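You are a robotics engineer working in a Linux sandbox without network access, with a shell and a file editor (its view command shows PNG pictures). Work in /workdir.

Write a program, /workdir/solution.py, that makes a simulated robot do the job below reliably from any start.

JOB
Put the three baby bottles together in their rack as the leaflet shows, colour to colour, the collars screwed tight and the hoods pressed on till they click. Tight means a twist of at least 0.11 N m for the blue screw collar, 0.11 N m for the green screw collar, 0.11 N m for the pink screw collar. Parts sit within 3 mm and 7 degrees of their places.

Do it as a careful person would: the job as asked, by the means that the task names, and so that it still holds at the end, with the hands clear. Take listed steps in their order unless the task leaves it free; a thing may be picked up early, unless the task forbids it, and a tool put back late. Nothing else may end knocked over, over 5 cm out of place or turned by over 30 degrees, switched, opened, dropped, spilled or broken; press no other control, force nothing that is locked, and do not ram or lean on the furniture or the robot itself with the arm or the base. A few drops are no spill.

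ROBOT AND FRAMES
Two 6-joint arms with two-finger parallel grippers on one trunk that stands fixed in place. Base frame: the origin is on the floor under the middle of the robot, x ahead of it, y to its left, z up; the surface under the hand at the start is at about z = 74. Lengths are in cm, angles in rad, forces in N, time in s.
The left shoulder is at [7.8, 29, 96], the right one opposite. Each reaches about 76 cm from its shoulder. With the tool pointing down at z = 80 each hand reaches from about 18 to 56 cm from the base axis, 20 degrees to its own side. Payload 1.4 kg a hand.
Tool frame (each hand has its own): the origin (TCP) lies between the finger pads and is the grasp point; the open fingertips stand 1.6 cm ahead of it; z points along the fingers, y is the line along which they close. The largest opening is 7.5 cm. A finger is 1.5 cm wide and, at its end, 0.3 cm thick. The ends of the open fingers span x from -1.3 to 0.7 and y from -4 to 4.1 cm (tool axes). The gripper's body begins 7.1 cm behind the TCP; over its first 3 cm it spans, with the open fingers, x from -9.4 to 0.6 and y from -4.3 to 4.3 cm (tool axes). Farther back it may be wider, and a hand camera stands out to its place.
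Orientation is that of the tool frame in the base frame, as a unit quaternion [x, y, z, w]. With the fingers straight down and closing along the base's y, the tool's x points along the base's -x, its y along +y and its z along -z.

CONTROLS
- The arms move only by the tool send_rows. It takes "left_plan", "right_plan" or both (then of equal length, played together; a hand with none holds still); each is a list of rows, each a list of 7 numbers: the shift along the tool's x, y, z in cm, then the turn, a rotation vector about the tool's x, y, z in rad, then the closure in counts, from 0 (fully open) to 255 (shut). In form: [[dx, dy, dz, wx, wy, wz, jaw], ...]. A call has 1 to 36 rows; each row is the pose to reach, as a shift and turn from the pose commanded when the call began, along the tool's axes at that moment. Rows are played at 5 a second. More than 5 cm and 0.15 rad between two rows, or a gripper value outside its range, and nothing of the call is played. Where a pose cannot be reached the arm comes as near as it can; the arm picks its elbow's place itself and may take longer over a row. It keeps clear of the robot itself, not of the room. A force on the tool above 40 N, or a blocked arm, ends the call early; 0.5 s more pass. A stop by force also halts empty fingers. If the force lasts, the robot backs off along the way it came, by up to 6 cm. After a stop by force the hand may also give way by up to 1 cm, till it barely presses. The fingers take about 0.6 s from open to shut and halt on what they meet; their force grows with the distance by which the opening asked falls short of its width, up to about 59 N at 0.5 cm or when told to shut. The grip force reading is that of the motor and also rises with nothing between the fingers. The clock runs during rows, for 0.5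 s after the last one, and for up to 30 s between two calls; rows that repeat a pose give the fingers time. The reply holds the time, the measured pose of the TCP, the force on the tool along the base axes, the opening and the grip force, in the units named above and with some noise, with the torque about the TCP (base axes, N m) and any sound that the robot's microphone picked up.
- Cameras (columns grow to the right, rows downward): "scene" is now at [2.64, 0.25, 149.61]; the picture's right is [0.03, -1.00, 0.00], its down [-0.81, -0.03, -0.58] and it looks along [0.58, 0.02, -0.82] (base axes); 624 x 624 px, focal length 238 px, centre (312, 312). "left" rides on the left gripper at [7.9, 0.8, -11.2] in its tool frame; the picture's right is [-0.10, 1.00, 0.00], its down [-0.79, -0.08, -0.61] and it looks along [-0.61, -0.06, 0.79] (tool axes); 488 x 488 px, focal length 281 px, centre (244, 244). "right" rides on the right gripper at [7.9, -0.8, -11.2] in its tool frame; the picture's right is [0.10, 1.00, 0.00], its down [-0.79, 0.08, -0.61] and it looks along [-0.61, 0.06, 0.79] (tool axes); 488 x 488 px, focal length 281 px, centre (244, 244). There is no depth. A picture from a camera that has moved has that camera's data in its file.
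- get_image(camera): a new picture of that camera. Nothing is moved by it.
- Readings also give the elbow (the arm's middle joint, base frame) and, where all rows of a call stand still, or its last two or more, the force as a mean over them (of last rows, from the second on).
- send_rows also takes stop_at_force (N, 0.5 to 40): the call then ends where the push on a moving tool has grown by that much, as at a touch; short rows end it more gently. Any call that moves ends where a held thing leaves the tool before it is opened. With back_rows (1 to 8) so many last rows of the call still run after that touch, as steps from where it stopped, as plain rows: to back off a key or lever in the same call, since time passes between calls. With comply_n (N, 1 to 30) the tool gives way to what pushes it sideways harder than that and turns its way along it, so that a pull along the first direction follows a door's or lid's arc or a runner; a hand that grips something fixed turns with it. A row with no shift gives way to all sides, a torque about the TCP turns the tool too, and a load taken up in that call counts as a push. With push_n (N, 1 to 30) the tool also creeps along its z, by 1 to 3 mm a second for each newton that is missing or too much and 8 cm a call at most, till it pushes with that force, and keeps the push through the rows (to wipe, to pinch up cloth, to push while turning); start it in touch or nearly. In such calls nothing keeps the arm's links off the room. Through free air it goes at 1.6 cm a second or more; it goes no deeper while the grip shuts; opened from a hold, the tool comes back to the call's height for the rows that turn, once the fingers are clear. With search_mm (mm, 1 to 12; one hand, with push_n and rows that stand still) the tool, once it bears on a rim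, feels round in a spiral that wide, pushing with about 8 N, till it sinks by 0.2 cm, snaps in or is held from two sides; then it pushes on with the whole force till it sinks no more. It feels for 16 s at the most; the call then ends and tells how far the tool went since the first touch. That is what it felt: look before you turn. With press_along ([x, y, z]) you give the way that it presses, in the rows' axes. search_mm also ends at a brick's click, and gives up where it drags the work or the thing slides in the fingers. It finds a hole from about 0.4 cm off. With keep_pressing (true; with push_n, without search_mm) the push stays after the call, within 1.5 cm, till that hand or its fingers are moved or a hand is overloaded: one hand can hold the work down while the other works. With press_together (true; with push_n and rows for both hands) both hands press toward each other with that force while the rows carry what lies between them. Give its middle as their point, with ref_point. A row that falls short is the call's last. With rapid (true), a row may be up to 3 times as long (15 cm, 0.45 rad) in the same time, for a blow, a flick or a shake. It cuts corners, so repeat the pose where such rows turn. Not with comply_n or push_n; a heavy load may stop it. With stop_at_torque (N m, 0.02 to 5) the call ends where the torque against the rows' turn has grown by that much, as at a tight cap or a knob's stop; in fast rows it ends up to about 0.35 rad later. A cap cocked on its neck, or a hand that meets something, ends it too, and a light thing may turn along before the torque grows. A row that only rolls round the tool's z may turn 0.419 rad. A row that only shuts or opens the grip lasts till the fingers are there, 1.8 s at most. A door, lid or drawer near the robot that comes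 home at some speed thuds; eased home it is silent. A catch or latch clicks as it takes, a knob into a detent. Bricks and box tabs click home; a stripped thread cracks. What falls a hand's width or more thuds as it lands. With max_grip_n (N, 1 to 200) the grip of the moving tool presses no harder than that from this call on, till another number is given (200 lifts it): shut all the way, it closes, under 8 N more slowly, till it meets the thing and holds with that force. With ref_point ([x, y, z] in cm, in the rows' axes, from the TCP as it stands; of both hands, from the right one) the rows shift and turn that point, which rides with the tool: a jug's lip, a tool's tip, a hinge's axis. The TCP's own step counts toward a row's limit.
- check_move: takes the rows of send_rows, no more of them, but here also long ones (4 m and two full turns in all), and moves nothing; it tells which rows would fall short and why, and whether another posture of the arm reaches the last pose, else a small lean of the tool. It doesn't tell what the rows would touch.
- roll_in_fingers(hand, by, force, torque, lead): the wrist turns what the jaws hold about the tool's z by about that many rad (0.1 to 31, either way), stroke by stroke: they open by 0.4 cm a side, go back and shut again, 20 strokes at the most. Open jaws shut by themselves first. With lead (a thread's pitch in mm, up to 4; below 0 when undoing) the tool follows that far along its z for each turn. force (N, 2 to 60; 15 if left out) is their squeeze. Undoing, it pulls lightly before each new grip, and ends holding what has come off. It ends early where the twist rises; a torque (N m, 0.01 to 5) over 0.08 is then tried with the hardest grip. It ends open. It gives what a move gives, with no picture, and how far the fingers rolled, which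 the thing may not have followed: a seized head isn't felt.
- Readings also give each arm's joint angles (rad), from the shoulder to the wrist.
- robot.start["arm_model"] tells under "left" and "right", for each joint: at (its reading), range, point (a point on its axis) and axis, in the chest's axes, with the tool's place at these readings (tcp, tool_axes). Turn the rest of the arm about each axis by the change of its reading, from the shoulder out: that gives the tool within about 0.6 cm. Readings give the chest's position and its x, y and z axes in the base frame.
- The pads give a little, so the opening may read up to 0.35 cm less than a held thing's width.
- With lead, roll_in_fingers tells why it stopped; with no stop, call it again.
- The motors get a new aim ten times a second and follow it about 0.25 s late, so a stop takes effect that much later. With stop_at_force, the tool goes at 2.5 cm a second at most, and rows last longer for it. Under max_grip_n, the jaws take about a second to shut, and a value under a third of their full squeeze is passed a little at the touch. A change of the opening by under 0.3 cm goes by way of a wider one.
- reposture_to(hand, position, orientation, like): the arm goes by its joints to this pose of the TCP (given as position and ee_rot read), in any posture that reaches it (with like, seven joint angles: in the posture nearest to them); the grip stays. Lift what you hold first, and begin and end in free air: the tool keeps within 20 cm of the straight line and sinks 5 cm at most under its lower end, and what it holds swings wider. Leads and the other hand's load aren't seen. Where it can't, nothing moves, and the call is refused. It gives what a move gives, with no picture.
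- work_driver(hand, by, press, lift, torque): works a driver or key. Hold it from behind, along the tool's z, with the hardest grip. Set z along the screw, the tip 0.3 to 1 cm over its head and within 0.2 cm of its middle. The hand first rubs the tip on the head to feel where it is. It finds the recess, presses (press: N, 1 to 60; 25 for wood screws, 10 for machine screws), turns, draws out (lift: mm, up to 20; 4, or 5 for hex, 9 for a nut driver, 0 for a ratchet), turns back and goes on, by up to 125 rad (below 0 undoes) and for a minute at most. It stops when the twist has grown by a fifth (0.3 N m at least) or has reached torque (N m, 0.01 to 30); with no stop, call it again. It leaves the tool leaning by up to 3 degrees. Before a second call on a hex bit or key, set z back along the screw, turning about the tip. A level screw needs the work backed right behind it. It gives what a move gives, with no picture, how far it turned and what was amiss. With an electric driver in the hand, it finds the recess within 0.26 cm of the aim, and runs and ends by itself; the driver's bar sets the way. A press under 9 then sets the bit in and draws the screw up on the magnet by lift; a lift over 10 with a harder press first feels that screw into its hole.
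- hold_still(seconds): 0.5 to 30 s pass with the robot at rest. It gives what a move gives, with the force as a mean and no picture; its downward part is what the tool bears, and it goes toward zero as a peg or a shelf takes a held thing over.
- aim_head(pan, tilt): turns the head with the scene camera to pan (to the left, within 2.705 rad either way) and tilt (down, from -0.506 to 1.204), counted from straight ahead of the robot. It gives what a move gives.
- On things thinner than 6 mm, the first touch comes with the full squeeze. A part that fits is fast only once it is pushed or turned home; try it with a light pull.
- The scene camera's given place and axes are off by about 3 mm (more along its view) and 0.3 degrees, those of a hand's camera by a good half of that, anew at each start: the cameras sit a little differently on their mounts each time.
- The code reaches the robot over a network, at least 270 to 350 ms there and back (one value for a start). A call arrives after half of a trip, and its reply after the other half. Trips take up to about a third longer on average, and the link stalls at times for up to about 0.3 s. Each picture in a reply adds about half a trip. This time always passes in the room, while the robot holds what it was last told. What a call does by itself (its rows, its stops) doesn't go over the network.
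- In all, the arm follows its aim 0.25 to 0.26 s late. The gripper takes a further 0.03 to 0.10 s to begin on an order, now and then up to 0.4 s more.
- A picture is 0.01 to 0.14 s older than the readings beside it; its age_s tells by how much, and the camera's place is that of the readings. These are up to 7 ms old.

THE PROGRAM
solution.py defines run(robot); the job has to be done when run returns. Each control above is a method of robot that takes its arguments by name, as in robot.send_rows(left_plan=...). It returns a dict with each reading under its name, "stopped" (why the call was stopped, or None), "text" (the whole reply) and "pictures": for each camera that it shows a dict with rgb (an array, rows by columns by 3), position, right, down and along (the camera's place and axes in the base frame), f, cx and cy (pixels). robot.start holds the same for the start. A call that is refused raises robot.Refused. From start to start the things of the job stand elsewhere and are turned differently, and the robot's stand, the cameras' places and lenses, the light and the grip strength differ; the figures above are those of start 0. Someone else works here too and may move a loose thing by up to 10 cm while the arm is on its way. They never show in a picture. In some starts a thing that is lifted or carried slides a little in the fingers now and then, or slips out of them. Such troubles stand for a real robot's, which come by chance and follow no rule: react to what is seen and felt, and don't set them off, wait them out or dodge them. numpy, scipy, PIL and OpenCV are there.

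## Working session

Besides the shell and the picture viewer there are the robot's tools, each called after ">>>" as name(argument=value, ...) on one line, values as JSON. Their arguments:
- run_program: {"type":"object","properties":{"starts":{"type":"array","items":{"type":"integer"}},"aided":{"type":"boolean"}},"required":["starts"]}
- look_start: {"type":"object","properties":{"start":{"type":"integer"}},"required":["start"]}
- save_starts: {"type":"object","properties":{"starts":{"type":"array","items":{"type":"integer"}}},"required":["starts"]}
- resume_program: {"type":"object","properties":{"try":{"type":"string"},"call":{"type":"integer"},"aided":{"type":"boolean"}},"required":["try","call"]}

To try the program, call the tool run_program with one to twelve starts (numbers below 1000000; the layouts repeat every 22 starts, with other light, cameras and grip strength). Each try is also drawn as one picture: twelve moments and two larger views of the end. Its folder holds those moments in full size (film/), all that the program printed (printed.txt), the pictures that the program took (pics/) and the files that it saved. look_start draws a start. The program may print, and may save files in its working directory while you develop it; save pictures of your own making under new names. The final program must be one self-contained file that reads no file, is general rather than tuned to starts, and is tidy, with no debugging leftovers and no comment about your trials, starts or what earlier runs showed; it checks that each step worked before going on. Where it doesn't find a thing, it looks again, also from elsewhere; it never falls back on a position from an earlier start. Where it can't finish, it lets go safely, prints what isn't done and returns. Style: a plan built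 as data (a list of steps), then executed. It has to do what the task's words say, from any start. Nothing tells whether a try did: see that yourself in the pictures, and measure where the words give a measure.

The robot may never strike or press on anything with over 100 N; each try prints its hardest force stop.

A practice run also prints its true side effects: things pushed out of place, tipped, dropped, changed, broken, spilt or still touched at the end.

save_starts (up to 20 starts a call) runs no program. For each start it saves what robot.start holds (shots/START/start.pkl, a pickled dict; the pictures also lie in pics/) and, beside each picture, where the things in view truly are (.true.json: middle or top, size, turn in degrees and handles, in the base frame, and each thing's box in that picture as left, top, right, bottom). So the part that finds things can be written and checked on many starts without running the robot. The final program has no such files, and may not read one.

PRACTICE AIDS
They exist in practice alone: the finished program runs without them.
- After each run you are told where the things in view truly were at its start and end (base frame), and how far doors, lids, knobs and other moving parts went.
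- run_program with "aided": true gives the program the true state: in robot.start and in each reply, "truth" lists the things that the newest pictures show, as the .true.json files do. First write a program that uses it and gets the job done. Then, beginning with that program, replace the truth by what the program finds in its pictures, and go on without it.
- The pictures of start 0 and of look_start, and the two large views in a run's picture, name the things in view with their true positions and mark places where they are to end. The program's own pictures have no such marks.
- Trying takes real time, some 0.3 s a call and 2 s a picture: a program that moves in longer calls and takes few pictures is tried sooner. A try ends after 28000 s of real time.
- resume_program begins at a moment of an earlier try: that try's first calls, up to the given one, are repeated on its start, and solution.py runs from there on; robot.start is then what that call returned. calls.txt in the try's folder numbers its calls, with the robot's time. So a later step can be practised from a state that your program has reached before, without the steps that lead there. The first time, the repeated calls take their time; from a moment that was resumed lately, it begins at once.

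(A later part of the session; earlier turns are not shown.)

```bash
cd /workdir && cat src/50_arm.py src/60_world.py
```

```text
# ---------------------------------------------------------------------------
# An arm: where its tool truly is, and how to move it in spite of its friction.
# ---------------------------------------------------------------------------

ERROR_SPREAD = np.r_[rad([0.7, 4, 5, 5, 1.0, 3.5]), [0.2] * 15, [0.15] * 3, [rad(0.5)] * 3]
STIFFNESS = np.array([72, 72, 72, 17.5, 9, 9.0])
SUBSETS = grid(*[(0, 1)] * 6)
SHOULDER = np.eye(6)[1]
OPEN = 7.5

# A joint trails its motor's reading by the play of its gear and by a share of the lead that the command has.
PLAY = np.array([0.00215, 0, 0, 0, 0, 0])
GIVE = np.array([0.05, 0.058, 0.02, 0.03, 0.08, 0.07])


class Arm:
    def __init__(self, robot, name, side):
        self.robot, self.name, self.side, self.partner = robot, name, side, None
        self.base = np.array([6.0, 30.0 * side, 96.0])
        self.error = np.zeros(len(ERROR_SPREAD))
        self.mount = Mount()
        self.held = self.work = None
        self.gripped = self.doubt = self.jaw = 0.0
        self.reading = self.command = self.play = np.zeros(6)
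        self.extra_lead, self.lessons = np.zeros((2, 2, 6))
        self.read(robot.start, lost=True)
        self.seen_at = self.q
        self.spheres = np.vstack([HAND_SPHERES, [8.4, 0.8 * side, -11.9, 1.75]])
        self.extremes = np.vstack([grid([0.7, -0.8], [-0.38, 0.38], [1.6], [0]), grid([-9], [-3.6, 3.6], [-6.4], [1.1]), self.spheres[-1]])

    def read(self, reply, lost=False):
        """Take in a reply; lost means that the robot has put the measured pose in place of its command."""
        angles = np.delete(reply[self.name + "_joint angles"], 2)
        q = (angles - [0, 0, 0, 0, np.pi / 2, 0]) * [-self.side, 1, 1, 1, -self.side, -self.side]
        J = jacobian(self.base, q)[:3]
        q += J.T @ np.linalg.solve(J @ J.T + 400 * np.eye(3), reply[self.name + "_position"] - pos(forward(self.base, q)))
        self.play, self.reading = np.clip(self.play + q - self.reading, -PLAY, PLAY), q
        if lost:
            self.command, self.adrift = q, True
        self.q = q - self.play - GIVE * (self.command - q)
        self.width = reply[self.name + "_grip_width"]
        self.force = np.array(reply[self.name + "_wrist_force"])
        self.torque = np.array(reply[self.name + "_wrist_torque"])
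        if self.work and ("snap" in reply["text"] or "click" in reply["text"]):
            self.work.clicked = True

    # The tool's true pose follows from offsets of the joints, a smooth field and a local rest.

    def error_prior(self):
        """The offsets of the joints mostly turn the tool: in the usual posture they shift it little."""
        cov = np.diag(ERROR_SPREAD ** 2)
        link = np.pad(jacobian(self.base, np.array([0, 0.3, 1.75, 1.05, 0, 0]))[:3], ((0, 0), (0, len(cov) - 6)))
        return cov - cov @ link.T @ np.linalg.solve(link @ cov @ link.T + 0.4 ** 2 * np.eye(3), link @ cov)

    def field(self, q):
        M = np.zeros(q.shape[:-1] + (6, len(ERROR_SPREAD) - 6))
        terms = [1 + 0 * q[..., 0], q[..., 0] + 0.3 * self.side, 2 * (q[..., 1:4].sum(-1) - 2.6), q[..., 4], q[..., 2] - 1.4]
        M[..., :3, :-6] = np.concatenate([axes(rot(2, q[..., 0])) * term[..., None, None] for term in terms], -1)
        M[..., -6:] = np.eye(6)
        return M

    def error_map(self, q):
        return np.concatenate([jacobian(self.base, q + self.error[:6]), self.field(q)], -1)

    def nudge(self, d):
        self.error = self.error + d

    def age(self, estimate):
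        """The local rest holds only near the posture where it was seen."""
        moved = difference(forward(self.base, self.seen_at), forward(self.base, self.q))
        keep = np.ones(len(self.error))
        keep[-6:] = np.exp(-(0.3 + norm(moved[:3]) + 20 * norm(moved[3:])) / 25)
        self.error = self.error * keep
        estimate.loosen(self, ERROR_SPREAD * np.sqrt(1 - keep ** 2), keep)
        self.seen_at = self.q

    def tool(self, q=None):
        q = self.q if q is None else q
        return displaced(forward(self.base, q + self.error[:6]), self.field(q) @ self.error[6:])

    def solve(self, T):
        """The joint angles at which the tool truly is at T, and their margin."""
        q, margin = backward(self.base, T)
        for _ in range(2):
            q, margin = backward(self.base, displaced(T, -self.field(q) @ self.error[6:]))
            q = q - self.error[:6]
        return q, np.minimum(margin, slack(q))

    def links(self, q):
        """Spheres along the upper arm, the forearm and the wrist."""
        joints = skeleton(self.base, q + self.error[:6])
        spots = [(0, 0.6, 4.5), (0, 0.8, 4.5), (0, 1, 6.5), (1, 0.2, 6.5), (1, 0.4, 5.5), (1, 0.6, 5), (1, 0.8, 4.5), (1, 1, 5), (2, 0.6, 4.5), (2, 1, 4)]
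        return np.stack([joints[..., k, :] * (1 - t) + joints[..., k + 1, :] * t for k, t, _ in spots], -2), np.array([r for *_, r in spots])

    def send(self, commands, jaws=None, **options):
        """Play commanded joint angles."""
        jaws = [self.jaw] * len(commands) if jaws is None else jaws
        rows, last = [], self.command
        for q, jaw in zip(np.clip(commands, JOINT_LOW + [0, 0, 0.3, 0, 0, 0], JOINT_HIGH), jaws):
            step = difference(forward(self.base, last), forward(self.base, q))
            pieces = int(max(norm(step[:3]) / 4.6, norm(step[3:]) / 0.14)) + 1
            rows += [(last + (q - last) * k / pieces, jaw) for k in range(1, pieces + 1)]
            last = q
        for start in range(0, len(rows), 36):
            joints, jaws = zip(*rows[start:start + 36])
            steps = inv(forward(self.base, self.command)) @ forward(self.base, np.array(joints))
            plan = np.c_[pos(steps), turn_vector(axes(steps)), jaws].tolist()
            reply = self.robot.send_rows(**{self.name + "_plan": plan}, **options)
            self.command, self.jaw = joints[-1], jaws[-1]
            stopped = reply["stopped"] or ("short by" in reply["text"] and "out of reach")
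            self.read(reply, lost=bool(stopped))
            if stopped:
                self.partner.read(reply, lost=True)
                raise Trouble(f"the {self.name} arm was stopped: {stopped}")

    def anchor(self):
        """Where the robot's command is known only roughly, set it anew."""
        if self.adrift:
            pose, self.command, self.adrift = forward(self.base, self.reading), self.reading, False
            self.read(self.robot.reposture_to(hand=self.name, position=pos(pose).tolist(), orientation=Rotation.from_matrix(axes(pose)).as_quat().tolist()))

    def lead(self, q, heading):
        """How far ahead of each joint its command has to be for it to slide that way (0: to stay put)."""
        reach = norm(skeleton(0, q)[:, :2])
        friction = np.array([5.9, max(14, 0.66 * reach[2]), 16.5, 12.5 + 0.7 * abs(reach[3] - reach[2]), 11.5 + 6 * abs(q[4]), 13.8])
        sag = np.array([0, -2.5, -4, 0.5, 0, 0])
        back, ahead = self.extra_lead
        return (sag + heading * friction) * (1 + GIVE) / 1000 + heading * PLAY + (back * (1 - heading) + ahead * (1 + heading)) / 2

    def load(self, q, force):
        """How far beyond q the command has to lie for the TCP to push with this force."""
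        return np.asarray(force) @ jacobian(self.base, q + self.error[:6])[..., :3, :] * (1 + GIVE) / STIFFNESS / 100

    def follow(self, path, load=0.0, jaws=None, rest=1, free=True):
        """Move the joints along path; from a short, free move, learn what lead they turned out to need."""
        before, last, heading, commands = self.q, self.q, np.zeros(6), []
        far = abs(path[-1] - before).max() > 0.25
        if far:
            self.extra_lead, self.lessons = 0.6 * self.extra_lead, 0 * self.lessons
        for q in path:
            moving = abs(q - last) > 0.0008
            heading, last = np.where(moving, np.sign(q - last), heading), np.where(moving, q, last)
            commands.append(q + self.lead(q, heading))
        commands = list(np.array(commands) + load)
        self.send(commands + commands[-1:] * rest, None if jaws is None else list(jaws) + list(jaws[-1:]) * rest)
        if free and not far:
            driven, stuck = np.array([heading < 0, heading > 0]), abs(self.q - before) < 0.3 * abs(path[-1] - before)
            gain = np.where(stuck, 1, np.maximum(1 / (1.5 + self.lessons), 0.3))
            self.extra_lead = np.clip(self.extra_lead + driven * gain * np.clip(path[-1] - self.q, -0.012, 0.012), -0.02, 0.02)
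            self.lessons = self.lessons + driven

    def joint_path(self, waypoints):
        """Rows through joint waypoints, easing in and out."""
        waypoints = np.vstack([self.q, waypoints])
        dense = np.vstack([np.linspace(a, b, 12, endpoint=False) for a, b in zip(waypoints[:-1], waypoints[1:])] + [waypoints[-1:]])
        poses = forward(self.base, dense)
        steps = difference(poses[:-1], poses[1:])
        length = np.r_[0, np.cumsum(np.maximum(norm(steps[:, :3]) / 4.2, norm(steps[:, 3:]) / 0.125) + 1e-6)]
        pace = np.ones(int(length[-1]) + 2)
        pace[[0, -1]] = 0.5
        marks = np.cumsum(pace) / pace.sum() * length[-1]
        return np.stack([np.interp(marks, length, column) for column in dense.T], 1)

    def straight(self, goal, step=1.0):
        """Joint angles along the straight way from the tool's pose to goal, slowing down at the end."""
        start = self.tool()
        d = difference(start, goal)
        pace = np.r_[np.ones(int(max(norm(d[:3]) / step, norm(d[3:]) / 0.1)) + 1), 0.55, 0.2]
        path, margin = self.solve(displaced(start, d * (np.cumsum(pace) / pace.sum())[:, None]))
        if margin.min() < 0:
            raise Trouble("the way is out of reach")
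        return path

    def withdraw(self, way):
        """Shift the tool by way, or by as much of that as is within reach."""
        path, margin = self.solve(shift(np.linspace(0, 1, 3 + int(norm(way) / 1.2))[1:, None] * way) @ self.tool())
        path = path[np.cumprod(margin > 0.02) > 0]
        if len(path):
            self.follow(path)

    def settle(self, goal, tolerance, height, tries, point=(0, 0, 0), way=UP, free=True):
        """Creep up on goal with as few joints as will bring a point of the tool there; a miss along way counts as height."""
        weights = np.diag(1 / np.array([tolerance, tolerance, height, rad(2), rad(2), rad(5)]))
        weights[:2, 2] = -way[:2] / way[2] / tolerance
        for _ in range(tries):
            here = self.tool() @ shift(point)
            miss = weights @ difference(here, goal @ shift(point))
            if norm(miss) < 1:
                break
            J = weights @ difference(here, self.tool(self.q + 1e-4 * np.eye(6)) @ shift(point)).T / 1e-4
            parts = J * SUBSETS[:, None]
            moves = np.linalg.solve(np.swapaxes(parts, 1, 2) @ parts + 300 * np.eye(6), (miss @ parts)[..., None])[..., 0]
            cost = norm(miss - moves @ J.T) ** 2 + SUBSETS @ ((J * [0.001, 0.002, 0.002, 0.002, 0.002, 0.002]) ** 2).sum(0)
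            cost[slack(self.q + moves) < 0.02] = np.inf
            if not SUBSETS[cost.argmin()].any():
                break
            self.follow(self.q + moves[cost.argmin()] * np.array([[0.6], [1]]), rest=0, free=free)

    def arc(self, point):
        """How a point of the tool shifts as the shoulder alone turns, and that turn, for each cm that the point rises."""
        way = np.diff(pos(self.tool(self.q + np.outer([0, 1e-4], SHOULDER)) @ shift(point)), axis=0)[0]
        return way / way[2], 1e-4 / way[2] * SHOULDER

    def dip(self, point, depths):
        """Lower a point of the tool through these depths by the shoulder alone, till it bears on something."""
        start, turn = self.q[1], self.arc(point)[1][1]
        for k, depth in enumerate(depths):
            before = self.q[1]
            self.follow(self.q + np.outer([0.6, 1], SHOULDER) * (start - depth * turn - before), rest=0, free=False)
            if k and (before - self.q[1]) / turn < 0.4 * (depth - depths[k - 1]):
                break

    def jaw_for(self, width):
        return float(np.clip(255 * (1 - (width - 0.05) / OPEN), 0, 255))

    def close(self, force):
        """Shut the fingers on whatever lies between them; a part that shifts under them may halt the first go."""
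        for _ in range(2):
            with suppress(Trouble):
                return self.send([self.command] * 2, [255] * 2, max_grip_n=force)

    def open(self, width):
        """Open the fingers where the hand stands; the robot then takes the measured pose for its command."""
        self.send([self.reading])
        self.command, self.adrift = self.reading, True
        self.send([self.command] * 2, [self.jaw_for(width)] * 2)
# ---------------------------------------------------------------------------
# The world: the things, the room round them and ways that keep clear of both.
# ---------------------------------------------------------------------------

PLATFORM = Thing("platform", shift(3.5, 0, 60), pieces=[Piece(Slab(25, 88, 30))])
ON_TABLE = np.array([1, 1, 0.02, 0.003, 0.003, 0.02])
FAR = 4.0


class World:
    def __init__(self, robot):
        self.robot = robot
        self.estimate = Estimate()
        self.arms = [Arm(robot, "left", 1), Arm(robot, "right", -1)]
        self.arms[0].partner, self.arms[1].partner = self.arms[::-1]
        self.head = Mount()
        self.things, self.furniture, self.room, self.walls = [], [], [PLATFORM], []
        self.random = np.random.default_rng(0)
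        self.estimate.reset(self.head, np.r_[0.3, 0.3, 0.4, rad([0.3] * 3)])
        for arm in self.arms:
            self.estimate.reset(arm, arm.error_prior())
            self.estimate.reset(arm.mount, np.r_[[0.15] * 3, rad([0.17] * 3)])

    def add(self, thing, spread):
        self.things.append(thing)
        self.estimate.reset(thing, thing.scatter(spread))
        return thing

    def leeway(self, thing, spread):
        """The spread as it goes for a loose part: on the level, its height and its tilt are known."""
        return spread * ([1, 1, 0.2, 0.1, 0.1, 1] if on_the_level(thing.shape, thing.local, self.furniture) else 1)

    def furnish(self, view):
        """Find the rack, the two boards and the leaflet, and fence off the side wall; whether the rack was seen."""
        rings = [Piece(RING, (0, (1 - k) * RING_PITCH, 0), colour) for k, colour in enumerate(COLOURS)]
        rack = Thing("rack", shift(48, 0, TABLE), pieces=[Piece(PLATE)] + rings)
        if find_flat(view, rack, 26) < 0.2:
            return False
        self.rack = self.add(rack, 0.3 * ON_TABLE)
        self.furniture = [rack]
        for side in (1, -1):
            posts = [Piece(POST, (k * POST_PITCH, 0, 0)) for k in (-1, 0, 1) if side > 0]
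            board = Thing("board", rack.local @ shift(0, 30 * side, 0), pieces=[Piece(BOARD, body="board")] + posts)
            if find_flat(view, board, 10) > 0.2:
                self.furniture.append(self.add(board, 0.3 * ON_TABLE))
        fit = Fit(view, self.things, self.estimate)
        fit.refine((2, 2))
        fit.commit()
        self.walls = [(np.array([0, -1.0, 0]), -rack.local[1, 3] - 63)]
        self.leaflet = Thing("leaflet", rack.local @ shift(19.5, 0, 0.2) @ rot(1, rad(-61)) @ shift(15, 0, 0), pieces=[Piece(LEAFLET)])
        find_flat(view, self.leaflet, 18, 0.35)
        self.room.append(self.leaflet)
        return True

    def spots(self, step, margin=0):
        """Points all over the table round the furniture, but for those behind the leaflet."""
        spots = apply(self.rack.local, grid(np.arange(-24 - 2 * margin, 35 + margin, step), np.arange(-62 - 4 * margin, 62 + 3 * margin, step), [0]))
        behind = apply(inv(self.leaflet.local), spots)
        return spots[(behind[:, 0] < -LEAFLET.half[0] - 0.5) | (abs(behind[:, 1]) > LEAFLET.half[1] + 1)]

    def view(self, arm=None):
        name = arm.name if arm else "scene"
        reply = self.robot.get_image(camera=name)
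        if arm:
            arm.read(reply)
            arm.age(self.estimate)
        return View(reply["pictures"][name], arm.mount if arm else self.head, arm)

    def align(self, view, doubted):
        """Fit a hand's picture; the doubted thing and others whose places are vague are searched for on their own."""
        fit = Fit(view, self.things, self.estimate)
        vague = [thing for thing in fit.things if thing is doubted or (thing.kind in SHAPES and len(fit.outlines[thing][0]) > 12 and
                 np.trace(self.estimate.of(thing)[:3, :3]) * view.scale(thing.middle()) ** 2 > 25)]
        fit.find_hand()
        fit.refine((4, 3), leave_out=vague)
        for thing in vague:
            fit.find_thing(thing)
        fit.refine((3, 3))
        fit.trace()
        fit.refine((2, 2), least=0.3)
        return fit

    def second_guess(self, fit, doubted, item, cov, merit):
        """Fit the picture again with item freer by cov, and keep that fit if it is clearly better."""
        found, before = fit.total, self.estimate.cov.copy()
        fit.nudge(-found)
        self.estimate.loosen(item, cov)
        wider = self.align(fit.view, doubted)
        if merit(wider) > merit(fit) + 0.12:
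            return wider
        wider.nudge(-wider.total)
        self.estimate.cov = before
        fit.nudge(found)
        return fit

    def look(self, arm, thing=None, spread=None, wider=()):
        """Correct the estimate by a picture. A thing may have moved by spread or, if it matches poorly then, by a wider one."""
        if thing:
            self.estimate.loosen(thing, thing.scatter(spread))
        fit = self.align(self.view(arm), thing)
        if fit.quality() < 0.55:
            cov = 0.5 * arm.error_prior() + np.diag(np.r_[np.zeros(21), [0.4] * 3, [0.02] * 3] ** 2)
            fit = self.second_guess(fit, thing, arm, cov, Fit.quality)
        for spread, enough in zip(wider, (0.78, 0.5)):
            if fit.support[thing] < enough:
                fit = self.second_guess(fit, thing, thing, thing.scatter(spread), lambda fit: fit.support[thing])
        fit.commit()
        return fit

    def clearances(self, arm, q, width, held=None, ignore=()):
        """Gaps (cm) at the postures q: a column for the floor and one for each obstacle near; held are points in the tool's frame."""
        fingers = finger_points(FINGER_POINTS, width)
        hand = np.vstack([fingers, arm.spheres[:, :3]] + ([] if held is None else [held]))
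        centres, sizes = arm.links(q)
        points = np.concatenate([apply(arm.tool(q), hand), centres], 1)
        radii = np.r_[np.zeros(len(fingers)), arm.spheres[:, 3], np.zeros(len(hand) - len(fingers) - len(arm.spheres)), sizes]
        gaps = [(points[..., 2] - TABLE - radii).min(1)]
        gaps += [(points @ normal - offset - radii).min(1) for normal, offset in self.walls]
        low, high = points.min((0, 1)), points.max((0, 1))
        for thing in self.things + self.room:
            if thing.holder or thing in ignore:
                continue
            gap = np.full(len(q), FAR)
            for piece in thing.pieces:
                shape, pose = piece.shape, thing.pose() @ piece.offset
                middle = apply(pose, shape.middle[None])[0]
                box = (abs(axes(pose)) @ shape.half if isinstance(shape, Slab) else shape.reach) + FAR
                if (middle + box + 6.5 > low).all() and (middle - box - 6.5 < high).all():
                    which, point = np.nonzero(abs(points[..., 2] - middle[2]) - radii < np.max(box * UP))
                    near = (abs(points[which, point] - middle) - radii[point, None] < box).all(1)
                    which, point = which[near], point[near]
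                    column = gaps[0] if thing in self.furniture and piece is thing.pieces[0] else gap
                    np.minimum.at(column, which, shape.distance(apply(inv(pose), points[which, point])) - radii[point])
            if gap.min() < FAR:
                gaps.append(gap)
        return np.minimum(np.stack(gaps, 1), FAR)

    def apart(self, arm, q):
        """The gap between an arm at the postures q and the other arm."""
        def bulk(arm, q):
            centres, sizes = arm.links(q)
            hand = apply(forward(arm.base, q), np.array([[0, 0, -1], [-4.4, 0, -7], [-4.4, 0, -14], [7, 0, -12]]))
            return np.concatenate([centres, hand], -2), np.r_[sizes, 5, 7, 4, 3.5]

        (mine, r), (theirs, s) = bulk(arm, q), bulk(arm.partner, arm.partner.q)
        return (norm(mine[:, :, None] - theirs) - r[:, None] - s).min((1, 2))

    def route(self, arm, goal, width):
        """Joint waypoints to goal that keep the arm and what it holds clear of everything."""
        held = apply(arm.held.local, arm.held.shape.skin) if arm.held else None
        ends = self.clearances(arm, np.array([arm.q, goal]), width, held).min(1)

        def shortfall(way):
            way = np.vstack([arm.q, way])
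            counts = [int(abs((b - a) * [60, 50, 45, 25, 20, 12]).sum() / 2.5) + 2 for a, b in zip(way[:-1], way[1:])]
            q = np.vstack([np.linspace(a, b, n) for a, b, n in zip(way[:-1], way[1:], counts)])
            tcp = pos(forward(arm.base, q))
            needed = np.minimum(2.5, np.minimum(ends[0] + 0.2 * norm(tcp - tcp[0]), ends[1] + 0.2 * norm(tcp - tcp[-1])) - 0.25)
            gaps = np.minimum(self.clearances(arm, q, width, held).min(1), self.apart(arm, q) - 1)
            return max((needed - gaps).max(), 0)

        def raised(q, height):
            lifted, margin = arm.solve(shift(0, 0, height) @ arm.tool(q))
            return lifted if margin > 0.05 else q - height / 55 * np.array([0, 1, 0, 0, 0, 0])

        ways = [[goal]]
        for a, b in sorted(grid([0, 4, 8, 13, 19], [0, 4, 8, 13, 19]).tolist(), key=sum)[1:]:
            ways.append([raised(arm.q, a)] * (a > 0) + [raised(goal, b)] * (b > 0) + [goal])
        for _ in range(40):
            a, b = raised(arm.q, self.random.uniform(3, 15)), raised(goal, self.random.uniform(3, 15))
            via = (a + b) / 2 + self.random.normal(size=6) * [0.15, 0.3, 0.3, 0.3, 0.3, 0.5] - [0, 0.25, 0, 0, 0, 0]
            ways.append([a, np.clip(via, JOINT_LOW + [0, 0.1, 0.6, 0.1, 0.1, 0.1], JOINT_HIGH - 0.1), b, goal])
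        tried = []
        for way in ways:
            tried.append(shortfall(way))
            if tried[-1] == 0:
                return way
        if min(tried) > 0.7:
            raise Trouble("no free way was found")
        return ways[int(np.argmin(tried))]

    def travel(self, arm, goal, width=None):
        """Go to a posture (or a pose of the tool) by a free way, the fingers opening to width meanwhile."""
        if goal.ndim == 2:
            goal, margin = arm.solve(goal)
            if margin < 0:
                raise Trouble("the place is out of reach")
        arm.anchor()
        path = arm.joint_path(self.route(arm, goal, max(arm.width, width or 0)))
        jaws = None if width is None else [arm.jaw] * (len(path) // 3) + [arm.jaw_for(width)] * (len(path) - len(path) // 3)
        arm.follow(path, jaws=jaws)

    def park(self, arm):
        posture = np.array([0.1 * arm.side, -0.45, 1.55, 1.35, 0, 0])
        if abs(arm.q - posture).max() > 0.1:
            self.travel(arm, posture)

    def peer(self, arm, target, far, lean, turn):
        """Look at a point from about this distance, lean and side (degrees); None if no free posture does."""
        choices = grid(np.arange(-20, 71, 5), np.arange(-60, 61, 15), far * np.array([0.85, 1, 1.15]))
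        out, camera = target - arm.base, np.array([7.9, 0.8 * arm.side, -11.2])
        tools = (shift(target) @ rot(2, np.arctan2(out[1], out[0]) + rad(choices[:, 1])) @ rot(1, np.pi - rad(choices[:, 0]))
                 @ shift(-camera - choices[:, 2:] * unit(np.array([-0.3, -0.03 * arm.side, 0.95]))))
        q, margin = arm.solve(tools)
        order = np.argsort(abs(choices - [lean, turn, far]) @ [1, 0.7, 115 / far])
        for k in order[(margin[order] > 0.1) & (tools[order, 2, 3] > TABLE + 10)]:
            if self.clearances(arm, q[k:k + 1], OPEN).min() > 3.5 and self.apart(arm, q[k:k + 1])[0] > 3:
                self.travel(arm, q[k], OPEN)
                return self.look(arm)

    def attach(self, arm, thing, spread):
        """A part goes with the fingers, which have pushed it to their middle."""
        local = inv(arm.tool()) @ thing.local
        thing.local = shift(0, local[1, 2] * (pos(local) @ local[:3, 2]) - local[1, 3], 0) @ local
        thing.holder, arm.held, arm.gripped = arm, thing, arm.width
        self.estimate.reset(thing, thing.scatter(spread))

    def detach(self, arm, pose, spread):
        thing = arm.held
        thing.local, thing.holder, arm.held = pose, None, None
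        self.estimate.reset(thing, thing.scatter(spread))
```

```bash
cd /workdir && cat src/70_planner.py src/40_fit.py
```

```text
# ---------------------------------------------------------------------------
# Choosing how to take a part to its seat: at once, or by way of free spots where it is gripped anew.
# ---------------------------------------------------------------------------

# Where a part may be pinched: a height on its axis, how far ahead of the TCP that point lies, the width there and a cost.
PINCHES = {
    "bottle": [(6.4, 0.3, 5.1, 0), (9.3, 0.7, 4.2, 0.6), (2.5, 0.3, 5.08, 1.5)],
    "tube": [(7.8, 0.5, 4.02, 0), (7.8, 1.0, 4.02, 0.6), (4.2, 0.9, 0.82, 1.5), (4.2, 1.3, 0.82, 2.5), (2.4, 1.2, 0.82, 3)],
    "insert": [(1.75, 1.05, 2.22, 0), (1.9, 1.3, 2.22, 1.5), (1.1, 1.05, 2.22, 0.3), (-0.05, 1.05, 1.8, 1.5)],
    "teat": [(1.7, 0.8, 3.14, 0), (2.2, 1.2, 3.14, 1.5), (4.1, 1.2, 1.15, 3)],
    "collar": [(1.45, 0.7, 5.06, 0), (0.8, 0.7, 5.06, 0.5), (2.0, 1.3, 5.06, 2), (2.6, 1.6, 4.28, 4), (2.6, 2.3, 4.28, 6)],
    "hood": [(2.4, 0.4, 4.93, 0), (3.3, 1.3, 4.85, 2), (3.3, 1.9, 4.8, 4), (3.1, 2.4, 4.7, 6)],
}
LEANS = rad(np.sort(np.r_[np.arange(-174, 181, 6), 57, 63]))
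SPINS = rad(np.arange(0, 360, 7.5))
PAD = np.array([p for p in grid(np.linspace(-5.5, 0.7, 63), [0], np.linspace(-3.5, 1.6, 35)) if p[0] > 0.92 * p[2] - 2.28])

# Where the hand halts and looks on the way to a seat (back from it, above it), and from how high a part may be let fall into it.
STATIONS = {
    "bottle": [(0, 5.0), (0, 2.9)],
    "tube": [(6, 10.5), (0, 9.6), (0, 3.6)],
    "insert": [(0, 3.6), (0, 1.7)],
    "teat": [(0, 4.4), (0, 2.5)],
    "collar": [(0, 7.5), (0, 2.2)],
    "hood": [(0, 6.4), (0, 1.6)],
}
FALLS = {"bottle": 0, "tube": 2.2, "insert": 0.3, "teat": 0.3, "collar": 0, "hood": 0}
RELAY_COST, TOUCHING, SPARE, LIFT = 3.0, 0.12, 1.2, 4.0

Leg = namedtuple("Leg", "arm grip width doubt target rest fall final")


def crowding(gaps):
    return np.where(gaps < TOUCHING, np.inf, 3 * np.maximum(1.2 - gaps, 0) ** 2)


def opening(width):
    return np.minimum(OPEN, width + SPARE)


def pinch_pose(height, ahead, lean):
    return shift(0, 0, height) @ rot(1, np.pi - lean) @ shift(0, 0, -ahead)


def approach(tools, points):
    """The shifts by which each tool pose is drawn back, between its own z and straight up, till it is clear of the points."""
    x, z = tools[..., :3, 0], tools[..., :3, 2]
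    way = unit(x * x[..., 2:] + z * (z[..., 2:] - 1))
    return way * (3.5 + (way @ points.T).max(-1) - (way * pos(tools)).sum(-1))[..., None]


def over_seat(tools, back, height):
    return shift(height * UP - back * unit(tools[..., :3, 2] * [1, 1, 0])) @ tools


def effort(arm, tools):
    """Postures for a stack of rows of tool poses, and what each column of them costs, obstacles aside."""
    q, margin = arm.solve(tools)
    margin, tilt = margin.min(0), np.arccos(-tools[0, :, 2, 2].clip(-1, 1))
    cost = 60 * np.maximum(0.25 - margin, 0) ** 2 + 0.5 * tilt ** 2 + 0.1 * (q[0, :, 4:] ** 2).sum(1) + 4 * tools[0, :, 2, 1] ** 2
    return q, np.where(margin > 0.04, cost, np.inf)


def hindrance(world, arm, q, width, ignore):
    """What the obstacles add to the cost of each column of postures."""
    gaps = world.clearances(arm, q.reshape(-1, 6), width, ignore=ignore).reshape(q.shape[:2] + (-1,)).min(0)
    return crowding(gaps[:, 1:]).sum(1) + np.where(gaps[:, 0] < TOUCHING, np.inf, 0)


class Holds:
    """The ways to pinch a part, each the tool's pose on it but for a spin about its axis; a held part's own comes last."""

    def __init__(self, thing):
        shape, count = thing.shape, len(LEANS)
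        height, ahead, self.widths, self.costs = np.repeat(PINCHES[thing.kind], count, 0).T
        self.poses = pinch_pose(height, ahead, np.resize(LEANS, len(height)))
        misfit = abs(2 * shape.breadth(apply(self.poses, PAD)).max(1) - self.widths)
        body = (shape.distance(apply(self.poses, HAND_SPHERES[:, :3])) - HAND_SPHERES[:, 3]).min(1)
        self.costs = np.where((misfit < 0.16) & (body > 0.6), self.costs, np.inf)
        if thing.holder:
            thing.local = thing.local @ rot(2, -np.arctan2(thing.local[1, 0], thing.local[1, 1]))
            self.own = len(self.poses) + abs(LEANS).argmin()
            self.poses = np.vstack([self.poses, shift(shape.middle) @ rot(1, LEANS) @ shift(-shape.middle) @ inv(thing.local)])
            self.widths = np.r_[self.widths, np.full(count, thing.holder.width + 0.1)]
            self.costs = np.r_[self.costs, np.where(LEANS == 0, thing.holder.doubt, np.inf)]
        # A squat part may be set down somewhat tilted; the tool then stands as for a neighbouring lean.
        index = np.arange(len(self.poses))[:, None]
        steps = np.arange(-3, 4) if shape.height < 6 else np.arange(-1, 2)
        self.tilted = index - index % count + (index + steps) % count
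        self.tilt_costs = 0.2 * steps ** 2


class Site:
    """A pose that a part has or might be given, and what each hold costs there: first a bound, then in full."""

    def __init__(self, planner, pose, toll=np.inf, falls=None):
        self.planner, self.pose, self.toll, self.falls = planner, pose, toll, falls
        self.points = apply(pose, planner.thing.shape.rims[::3])
        holds, world = planner.holds, planner.world
        tools = pose @ rot(2, SPINS) @ holds.poses[:, None]
        self.bounds = np.full((2,) + tools.shape[:2], np.inf)
        useful = np.isfinite(holds.costs[holds.tilted]).any(1) if falls is None else np.isfinite(holds.costs + falls)
        hold, spin = np.nonzero(useful[:, None] & (tools[..., 2, 2] < 0.25) & (abs(tools[..., 2, 1]) < 0.8))
        for k, arm in enumerate(world.arms):
            poses = self.stages(tools[hold, spin], hold)[[0, -1]]
            spread = np.outer(opening(holds.widths[hold]) / 2, np.sign(arm.extremes[:, 1]) * (arm.extremes[:, 2] > 0))
            tips = apply(poses[0], arm.extremes[:, :3] + spread[..., None] * [0, 1, 0])
            gap = (tips[..., 2] - arm.extremes[:, 3] - floor_under(tips, world.furniture)).min(1)
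            able = (gap > TOUCHING) & (backward(arm.base, poses[0])[1] > -0.2)
            if able.any():
                self.bounds[k, hold[able], spin[able]] = effort(arm, poses[:, able])[1] + crowding(gap[able] + 0.3)
        if falls is not None:
            self.bounds += (holds.costs + falls)[:, None]
        self.costs, self.spins = self.bounds.min(2), {}
        self.price_putting()

    def stages(self, tools, hold):
        """The tool's poses on the way in and out, the lowest first."""
        if self.falls is None:
            back = approach(tools, self.points)
            return shift(np.array([0 * back, 0.2 * back, 0.5 * back, LIFT * UP + 0 * back, back])) @ tools
        heights = [(0, self.falls[hold, None]), (0, 1.5 + self.falls[hold, None])] + STATIONS[self.planner.thing.kind][::-1]
        return np.array([over_seat(tools, back, height) for back, height in heights])

    def price_putting(self):
        holds = self.planner.holds
        self.put_costs = self.toll + (self.costs if self.falls is not None else (self.costs[:, holds.tilted] + holds.tilt_costs).min(2))

    def examine(self, k, hold):
        """The full cost of one hold by one arm."""
        if (k, hold) not in self.spins:
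            planner, spins = self.planner, np.flatnonzero(np.isfinite(self.bounds[k, hold]))
            arm, ignore = planner.world.arms[k], [planner.thing] + planner.stack * (self.falls is not None)
            q = arm.solve(self.stages(self.pose @ rot(2, SPINS[spins]) @ planner.holds.poses[hold], np.full(len(spins), hold)))[0]
            costs = self.bounds[k, hold, spins] + hindrance(planner.world, arm, q, opening(planner.holds.widths[hold]), ignore)
            self.costs[k, hold], self.spins[k, hold] = costs.min(), SPINS[spins[costs.argmin()]]
            self.price_putting()
        return self.costs[k, hold]


class Planner:
    """Finds the cheapest chain of grips that takes a thing to its seat on a stack."""

    def __init__(self, world, thing, seat, stack):
        self.world, self.thing, self.stack, self.holds = world, thing, stack, Holds(thing)
        if not thing.holder:
            thing.local = along(pos(thing.local), thing.local[:3, 2])
        self.sites = [Site(self, seat, 0, self.falls(seat)), Site(self, thing.pose())]
        if thing.holder:
            start, own = self.sites[1], (world.arms.index(thing.holder), self.holds.own)
            start.costs[:] = np.inf
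            start.costs[own] = start.spins[own] = 0

    def falls(self, seat):
        """From how high each hold has to let the thing fall, so that the hand stays off the stack."""
        limit, holds = FALLS[self.thing.kind], self.holds
        heights = np.linspace(limit, 0, 1 + int(limit / 0.1))
        fingers = apply(holds.poses @ shift(0, holds.widths / 2, 0), FINGER_POINTS)
        hand = np.concatenate([fingers, apply(holds.poses, self.world.arms[0].spheres[:, :3])], 1)
        radii = np.r_[np.zeros(len(FINGER_POINTS)), self.world.arms[0].spheres[:, 3] + 0.4]
        falls, clear = np.full(len(hand), np.inf), np.ones(len(hand), bool)
        for height in heights:
            for other in self.stack:
                clear &= (other.distance(apply(shift(0, 0, height) @ seat, hand)) - radii).min(1) > TOUCHING
            falls[clear] = height
        return falls

    def add_relays(self):
        """For each way in which the thing could be laid down, add a few level spots with room round them."""
        world, thing, shape = self.world, self.thing, self.thing.shape
        spots = world.spots(1.5, margin=-4)
        others = cKDTree(np.vstack([apply(other.pose() @ piece.offset, piece.shape.rims)[:, :2] for other in world.things
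                                    if other is not thing for piece in other.pieces if isinstance(piece.shape, Lathe)]))
        wishes = np.vstack([pos(world.rack.local) + grid([-12], [0, 13, -13, 30, -30], [0]), pos(world.rack.local) + grid([4], [30, -30], [0]),
                            thing.middle()])
        stands = thing.pose()[2, 2] > 0.8 and thing.kind != "tube" and not thing.holder
        for tilt, odds in STANCES[thing.kind]:
            if tilt == 180 or (tilt and stands):
                continue
            for heading in rad(np.arange(0, 360 if tilt else 1, 30)):
                attitude = rot(2, heading) @ rot(1, rad(tilt)) @ shift(-shape.middle)
                foot = spots[:, None] + apply(attitude, shape.rims[::1 + len(shape.rims) // 30]) * [1.15, 1.15, 0]
                level = np.flatnonzero(np.ptp(floor_under(foot, world.furniture), axis=1) == 0)
                room = np.minimum(others.query(foot[level, :, :2])[0], world.leaflet.distance(foot[level])).min(1)
                worth = np.where(room > 1.5, np.minimum(room, 7), -np.inf) - 0.3 * norm(spots[level] - wishes[:, None])
                for best in set(worth.argmax(1)) if np.isfinite(worth).any() else ():
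                    self.sites.append(Site(self, rested(shape, shift(spots[level[best]]) @ attitude, world.furniture), RELAY_COST + 50 * odds))

    def shortest(self):
        """The chain that is cheapest by what is known so far, as (site, arm, hold, next site) for each leg."""
        take, put = np.array([site.costs for site in self.sites]) + self.holds.costs, np.array([site.put_costs for site in self.sites])
        onward, rounds = np.r_[0, np.full(len(take) - 1, np.inf)], []
        for _ in range(4 if len(take) > 2 else 1):
            after = put + onward[:, None, None]
            rounds.append((take + after.min(0), after))
            onward = np.r_[0, rounds[-1][0][1:].min((1, 2))]
        site, chain = 1, []
        for total, after in rounds[::-1]:
            if site:
                k, hold = np.unravel_index(total[site].argmin(), total[site].shape)
                chain.append((self.sites[site], k, hold, self.sites[site := after[:, k, hold].argmin()]))
        return onward[1], chain

    def price(self, site, k, hold, goal):
        """The full cost of a leg, and the leg as it would be carried out."""
        holds, final = self.holds, goal.falls is not None
        tilt = len(holds.tilt_costs) // 2 if final else (goal.costs[k, holds.tilted[hold]] + holds.tilt_costs).argmin()
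        last = holds.tilted[hold, tilt]
        cost = site.examine(k, hold) + holds.costs[hold] + goal.toll + goal.examine(k, last) + holds.tilt_costs[tilt]
        target = rot(2, goal.spins[k, last]) @ holds.poses[last] @ inv(holds.poses[hold])
        return cost, Leg(self.world.arms[k], rot(2, site.spins[k, hold]) @ holds.poses[hold], holds.widths[hold], holds.costs[hold],
                         target if final else rested(self.thing.shape, goal.pose @ target, self.world.furniture), goal.pose,
                         goal.falls[hold] if final else 0.05, final)

    def cheapest(self):
        """The cost and the legs of a chain that is as good as the best."""
        best = np.inf, []
        while True:
            bound, chain = self.shortest()
            if bound >= best[0] * 0.93 - 0.2:
                return best
            costs, legs = zip(*[self.price(*link) for link in chain])
            if sum(costs) < best[0]:
                best = sum(costs), legs

    def first_leg(self):
        cost, legs = self.cheapest()
        if cost > 7:
            self.add_relays()
            cost, legs = self.cheapest()
        if not legs:
            raise Trouble(f"no grip takes the {self.thing} to its seat")
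        return legs[0]

    def aside(self):
        """A leg that sets the held thing down on a free spot."""
        self.add_relays()
        start, own = self.sites[1], (self.world.arms.index(self.thing.holder), self.holds.own)
        goals = sorted((site for site in self.sites[2:] if np.isfinite(site.put_costs[own])), key=lambda site: site.put_costs[own])
        cost, leg = min((self.price(start, *own, goal) for goal in goals[:20]), key=lambda priced: priced[0], default=(np.inf, None))
        if np.isinf(cost):
            raise Trouble(f"there is no place to set the {self.thing} down")
        return leg
class Fit:
    """Brings the estimate into line with one picture."""

    def __init__(self, view, things, estimate):
        self.view, self.estimate = view, estimate
        self.things = [thing for thing in things if thing.holder in (None, view.arm)]
        self.total = np.zeros(len(estimate.cov))
        self.information = np.zeros_like(estimate.cov)
        self.support, self.count, self.outlines = Counter(), Counter(), {}
        self.random = np.random.default_rng(0)
        self.trace()

    def trace(self, things=None):
        for thing in things or self.things:
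            self.outlines[thing] = self.view.outline(thing, self.things)

    def edges(self, thing):
        points, tangents, tints = self.outlines[thing]
        pose = thing.pose()
        return apply(pose, points), tangents @ axes(pose).T, tints

    def nudge(self, d):
        self.total = self.total + d
        self.estimate.nudge(d)
        self.view.locate()

    def search(self, cov, pixels_at, normals, tints, blurs=(5, 2.5, 1.3)):
        """The displacement, drawn from cov, under which edges agree best with the picture."""
        values, vectors = np.linalg.eigh(cov)
        root = vectors * np.sqrt(np.maximum(values, 0))
        spread = norm(pixels_at(root.T) - pixels_at(np.zeros((1, 6)))).mean(1)
        best = np.zeros((1, 6))
        for k, blur in enumerate(blurs):
            if blur > 1.5 * spread.max() and k < len(blurs) - 1:
                continue
            first = len(best) == 1
            count = int(np.clip(25 * np.prod(1 + 1.5 * spread / blur), 100, 2500)) if first else 400
            noise = self.random.normal(size=(count, 6)) * (1.3 if first else np.minimum(0.7, 0.8 * blur / (spread + 1e-9)))
            trial = np.vstack([best, best[np.arange(count) % len(best)] + noise])
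            score = np.concatenate([self.view.agreement(pixels_at(part @ root.T), normals, tints, blur).mean(1)
                                    for part in np.array_split(trial, 1 + count // 400)])
            best = trial[np.argsort((trial ** 2).sum(1) * 0.004 / blur - score)[:8]]
        return root @ best[0]

    def take(self, item, link, d):
        """Nudge everything as is likeliest if link @ item's error is d."""
        block = self.estimate.blocks[item]
        cross = self.estimate.cov[:, block] @ link.T
        self.nudge(cross @ np.linalg.solve(link @ cross[block], d))

    def find_hand(self, leave_out=()):
        view = self.view
        found = [self.edges(thing) for thing in self.things if not thing.holder and thing not in leave_out]
        points, tangents, tints = (column[::1 + len(column) // 350] for column in map(np.vstack, zip(*found)))
        if len(points) > 20:
            link, camera = view.arm.error_map(view.q), view.given @ view.mount.offset
            d = self.search(link @ self.estimate.of(view.arm) @ link.T, lambda d: view.project(points, displaced(view.tool, d) @ camera),
                            view.normals(points, tangents)[1], tints)
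            self.take(view.arm, link, d)
            self.trace()

    def find_thing(self, thing):
        points, _, tints = self.outlines[thing]
        if len(points) > 8:
            parent = self.view.tool if thing.holder else np.eye(4)
            d = self.search(self.estimate.of(thing), lambda d: self.view.project(apply(parent @ displaced(thing.local, d), points)),
                            self.view.normals(*self.edges(thing)[:2])[1], tints)
            self.take(thing, np.eye(6), d)
            self.trace([thing])

    def measure(self, thing, points, tangents, tints, reach):
        """Normal equations from the edges of one thing (None: the fingers)."""
        view, blocks = self.view, self.estimate.blocks
        pixels, normals = view.normals(points, tangents)
        miss, strength = view.find_edges(pixels, normals, tints, reach)
        pull = np.c_[normals * view.f, -(normals * (pixels - view.centre)).sum(1)] @ axes(view.pose).T
        pull /= ((points - view.eye) @ view.pose[:3, 2])[:, None]

        def about(origin, frame=np.eye(4)):
            return np.c_[pull @ axes(frame), np.cross(points - origin, pull) @ axes(frame)]

        columns = {view.mount: -about(view.eye, view.tool @ view.given)}
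        if thing:
            columns[thing] = about(pos(thing.pose()), view.tool if thing.holder else np.eye(4))
            if view.arm and not thing.holder:
                columns[view.arm] = -about(pos(view.tool)) @ view.arm.error_map(view.q)
        weight = (strength > 0.02) / (1 + (miss / (0.3 * reach)) ** 2) ** 2 * min(1, 40 / len(miss)) / 0.6 ** 2
        # The edges of one thing err together by a part of a pixel, and most so in the size that they give it.
        middle = points.mean(0)
        shared = about(middle, along(middle, unit(middle - view.eye)))
        shared *= np.array([0.2, 0.2, 0.7 if thing and thing.kind in SHAPES else 0.25, 0.2, 0.2, 0.2]) / (np.sqrt((shared ** 2).mean(0)) + 1e-6)
        J = np.c_[np.hstack(list(columns.values())), miss]
        rest = J - shared @ np.linalg.solve((shared.T * weight) @ shared + np.eye(6), (shared.T * weight) @ J)
        self.support[thing], self.count[thing] = ((abs(rest[:, -1]) < 1.2) & (strength > 0.025)).mean(), len(miss)
        normal = (J[:, :-1].T * weight) @ rest
        return np.r_[tuple(blocks[item] for item in columns)], normal[:, :-1], normal[:, -1]

    def refine(self, reaches, leave_out=(), least=0.0):
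        view, cov = self.view, self.estimate.cov
        for reach in reaches:
            found = [(thing, *self.edges(thing)) for thing in self.things if thing not in leave_out]
            if view.arm and not view.arm.held and view.width > 2.2:
                points, tangents = along_line(FINGER_OUTLINE, 0.2)
                found.append((None, apply(view.tool, finger_points(points, view.width)), finger_points(tangents, 0) @ axes(view.tool).T,
                              np.zeros((2 * len(points), 2))))
            self.information, slope = np.zeros_like(cov), np.zeros(len(cov))
            for thing, points, tangents, tints in found:
                if len(points) >= 6:
                    index, information, pull = self.measure(thing, points, tangents, tints, reach)
                    if self.support[thing] >= least:
                        self.information[np.ix_(index, index)] += information
                        slope[index] += pull
            total = cov @ np.linalg.solve(np.eye(len(cov)) + self.information @ cov, slope + self.information @ self.total)
            self.nudge(total - self.total)

    def quality(self):
        """The share of the expected edges that were found."""
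        seen = [thing for thing in self.things if not thing.holder]
        return (10 + sum(self.support[thing] * self.count[thing] for thing in seen)) / (10 + sum(self.count[thing] for thing in seen))

    def commit(self):
        cov = self.estimate.cov
        cov = cov @ np.linalg.inv(np.eye(len(cov)) + self.information @ cov)
        self.estimate.cov = (cov + cov.T) / 2
```

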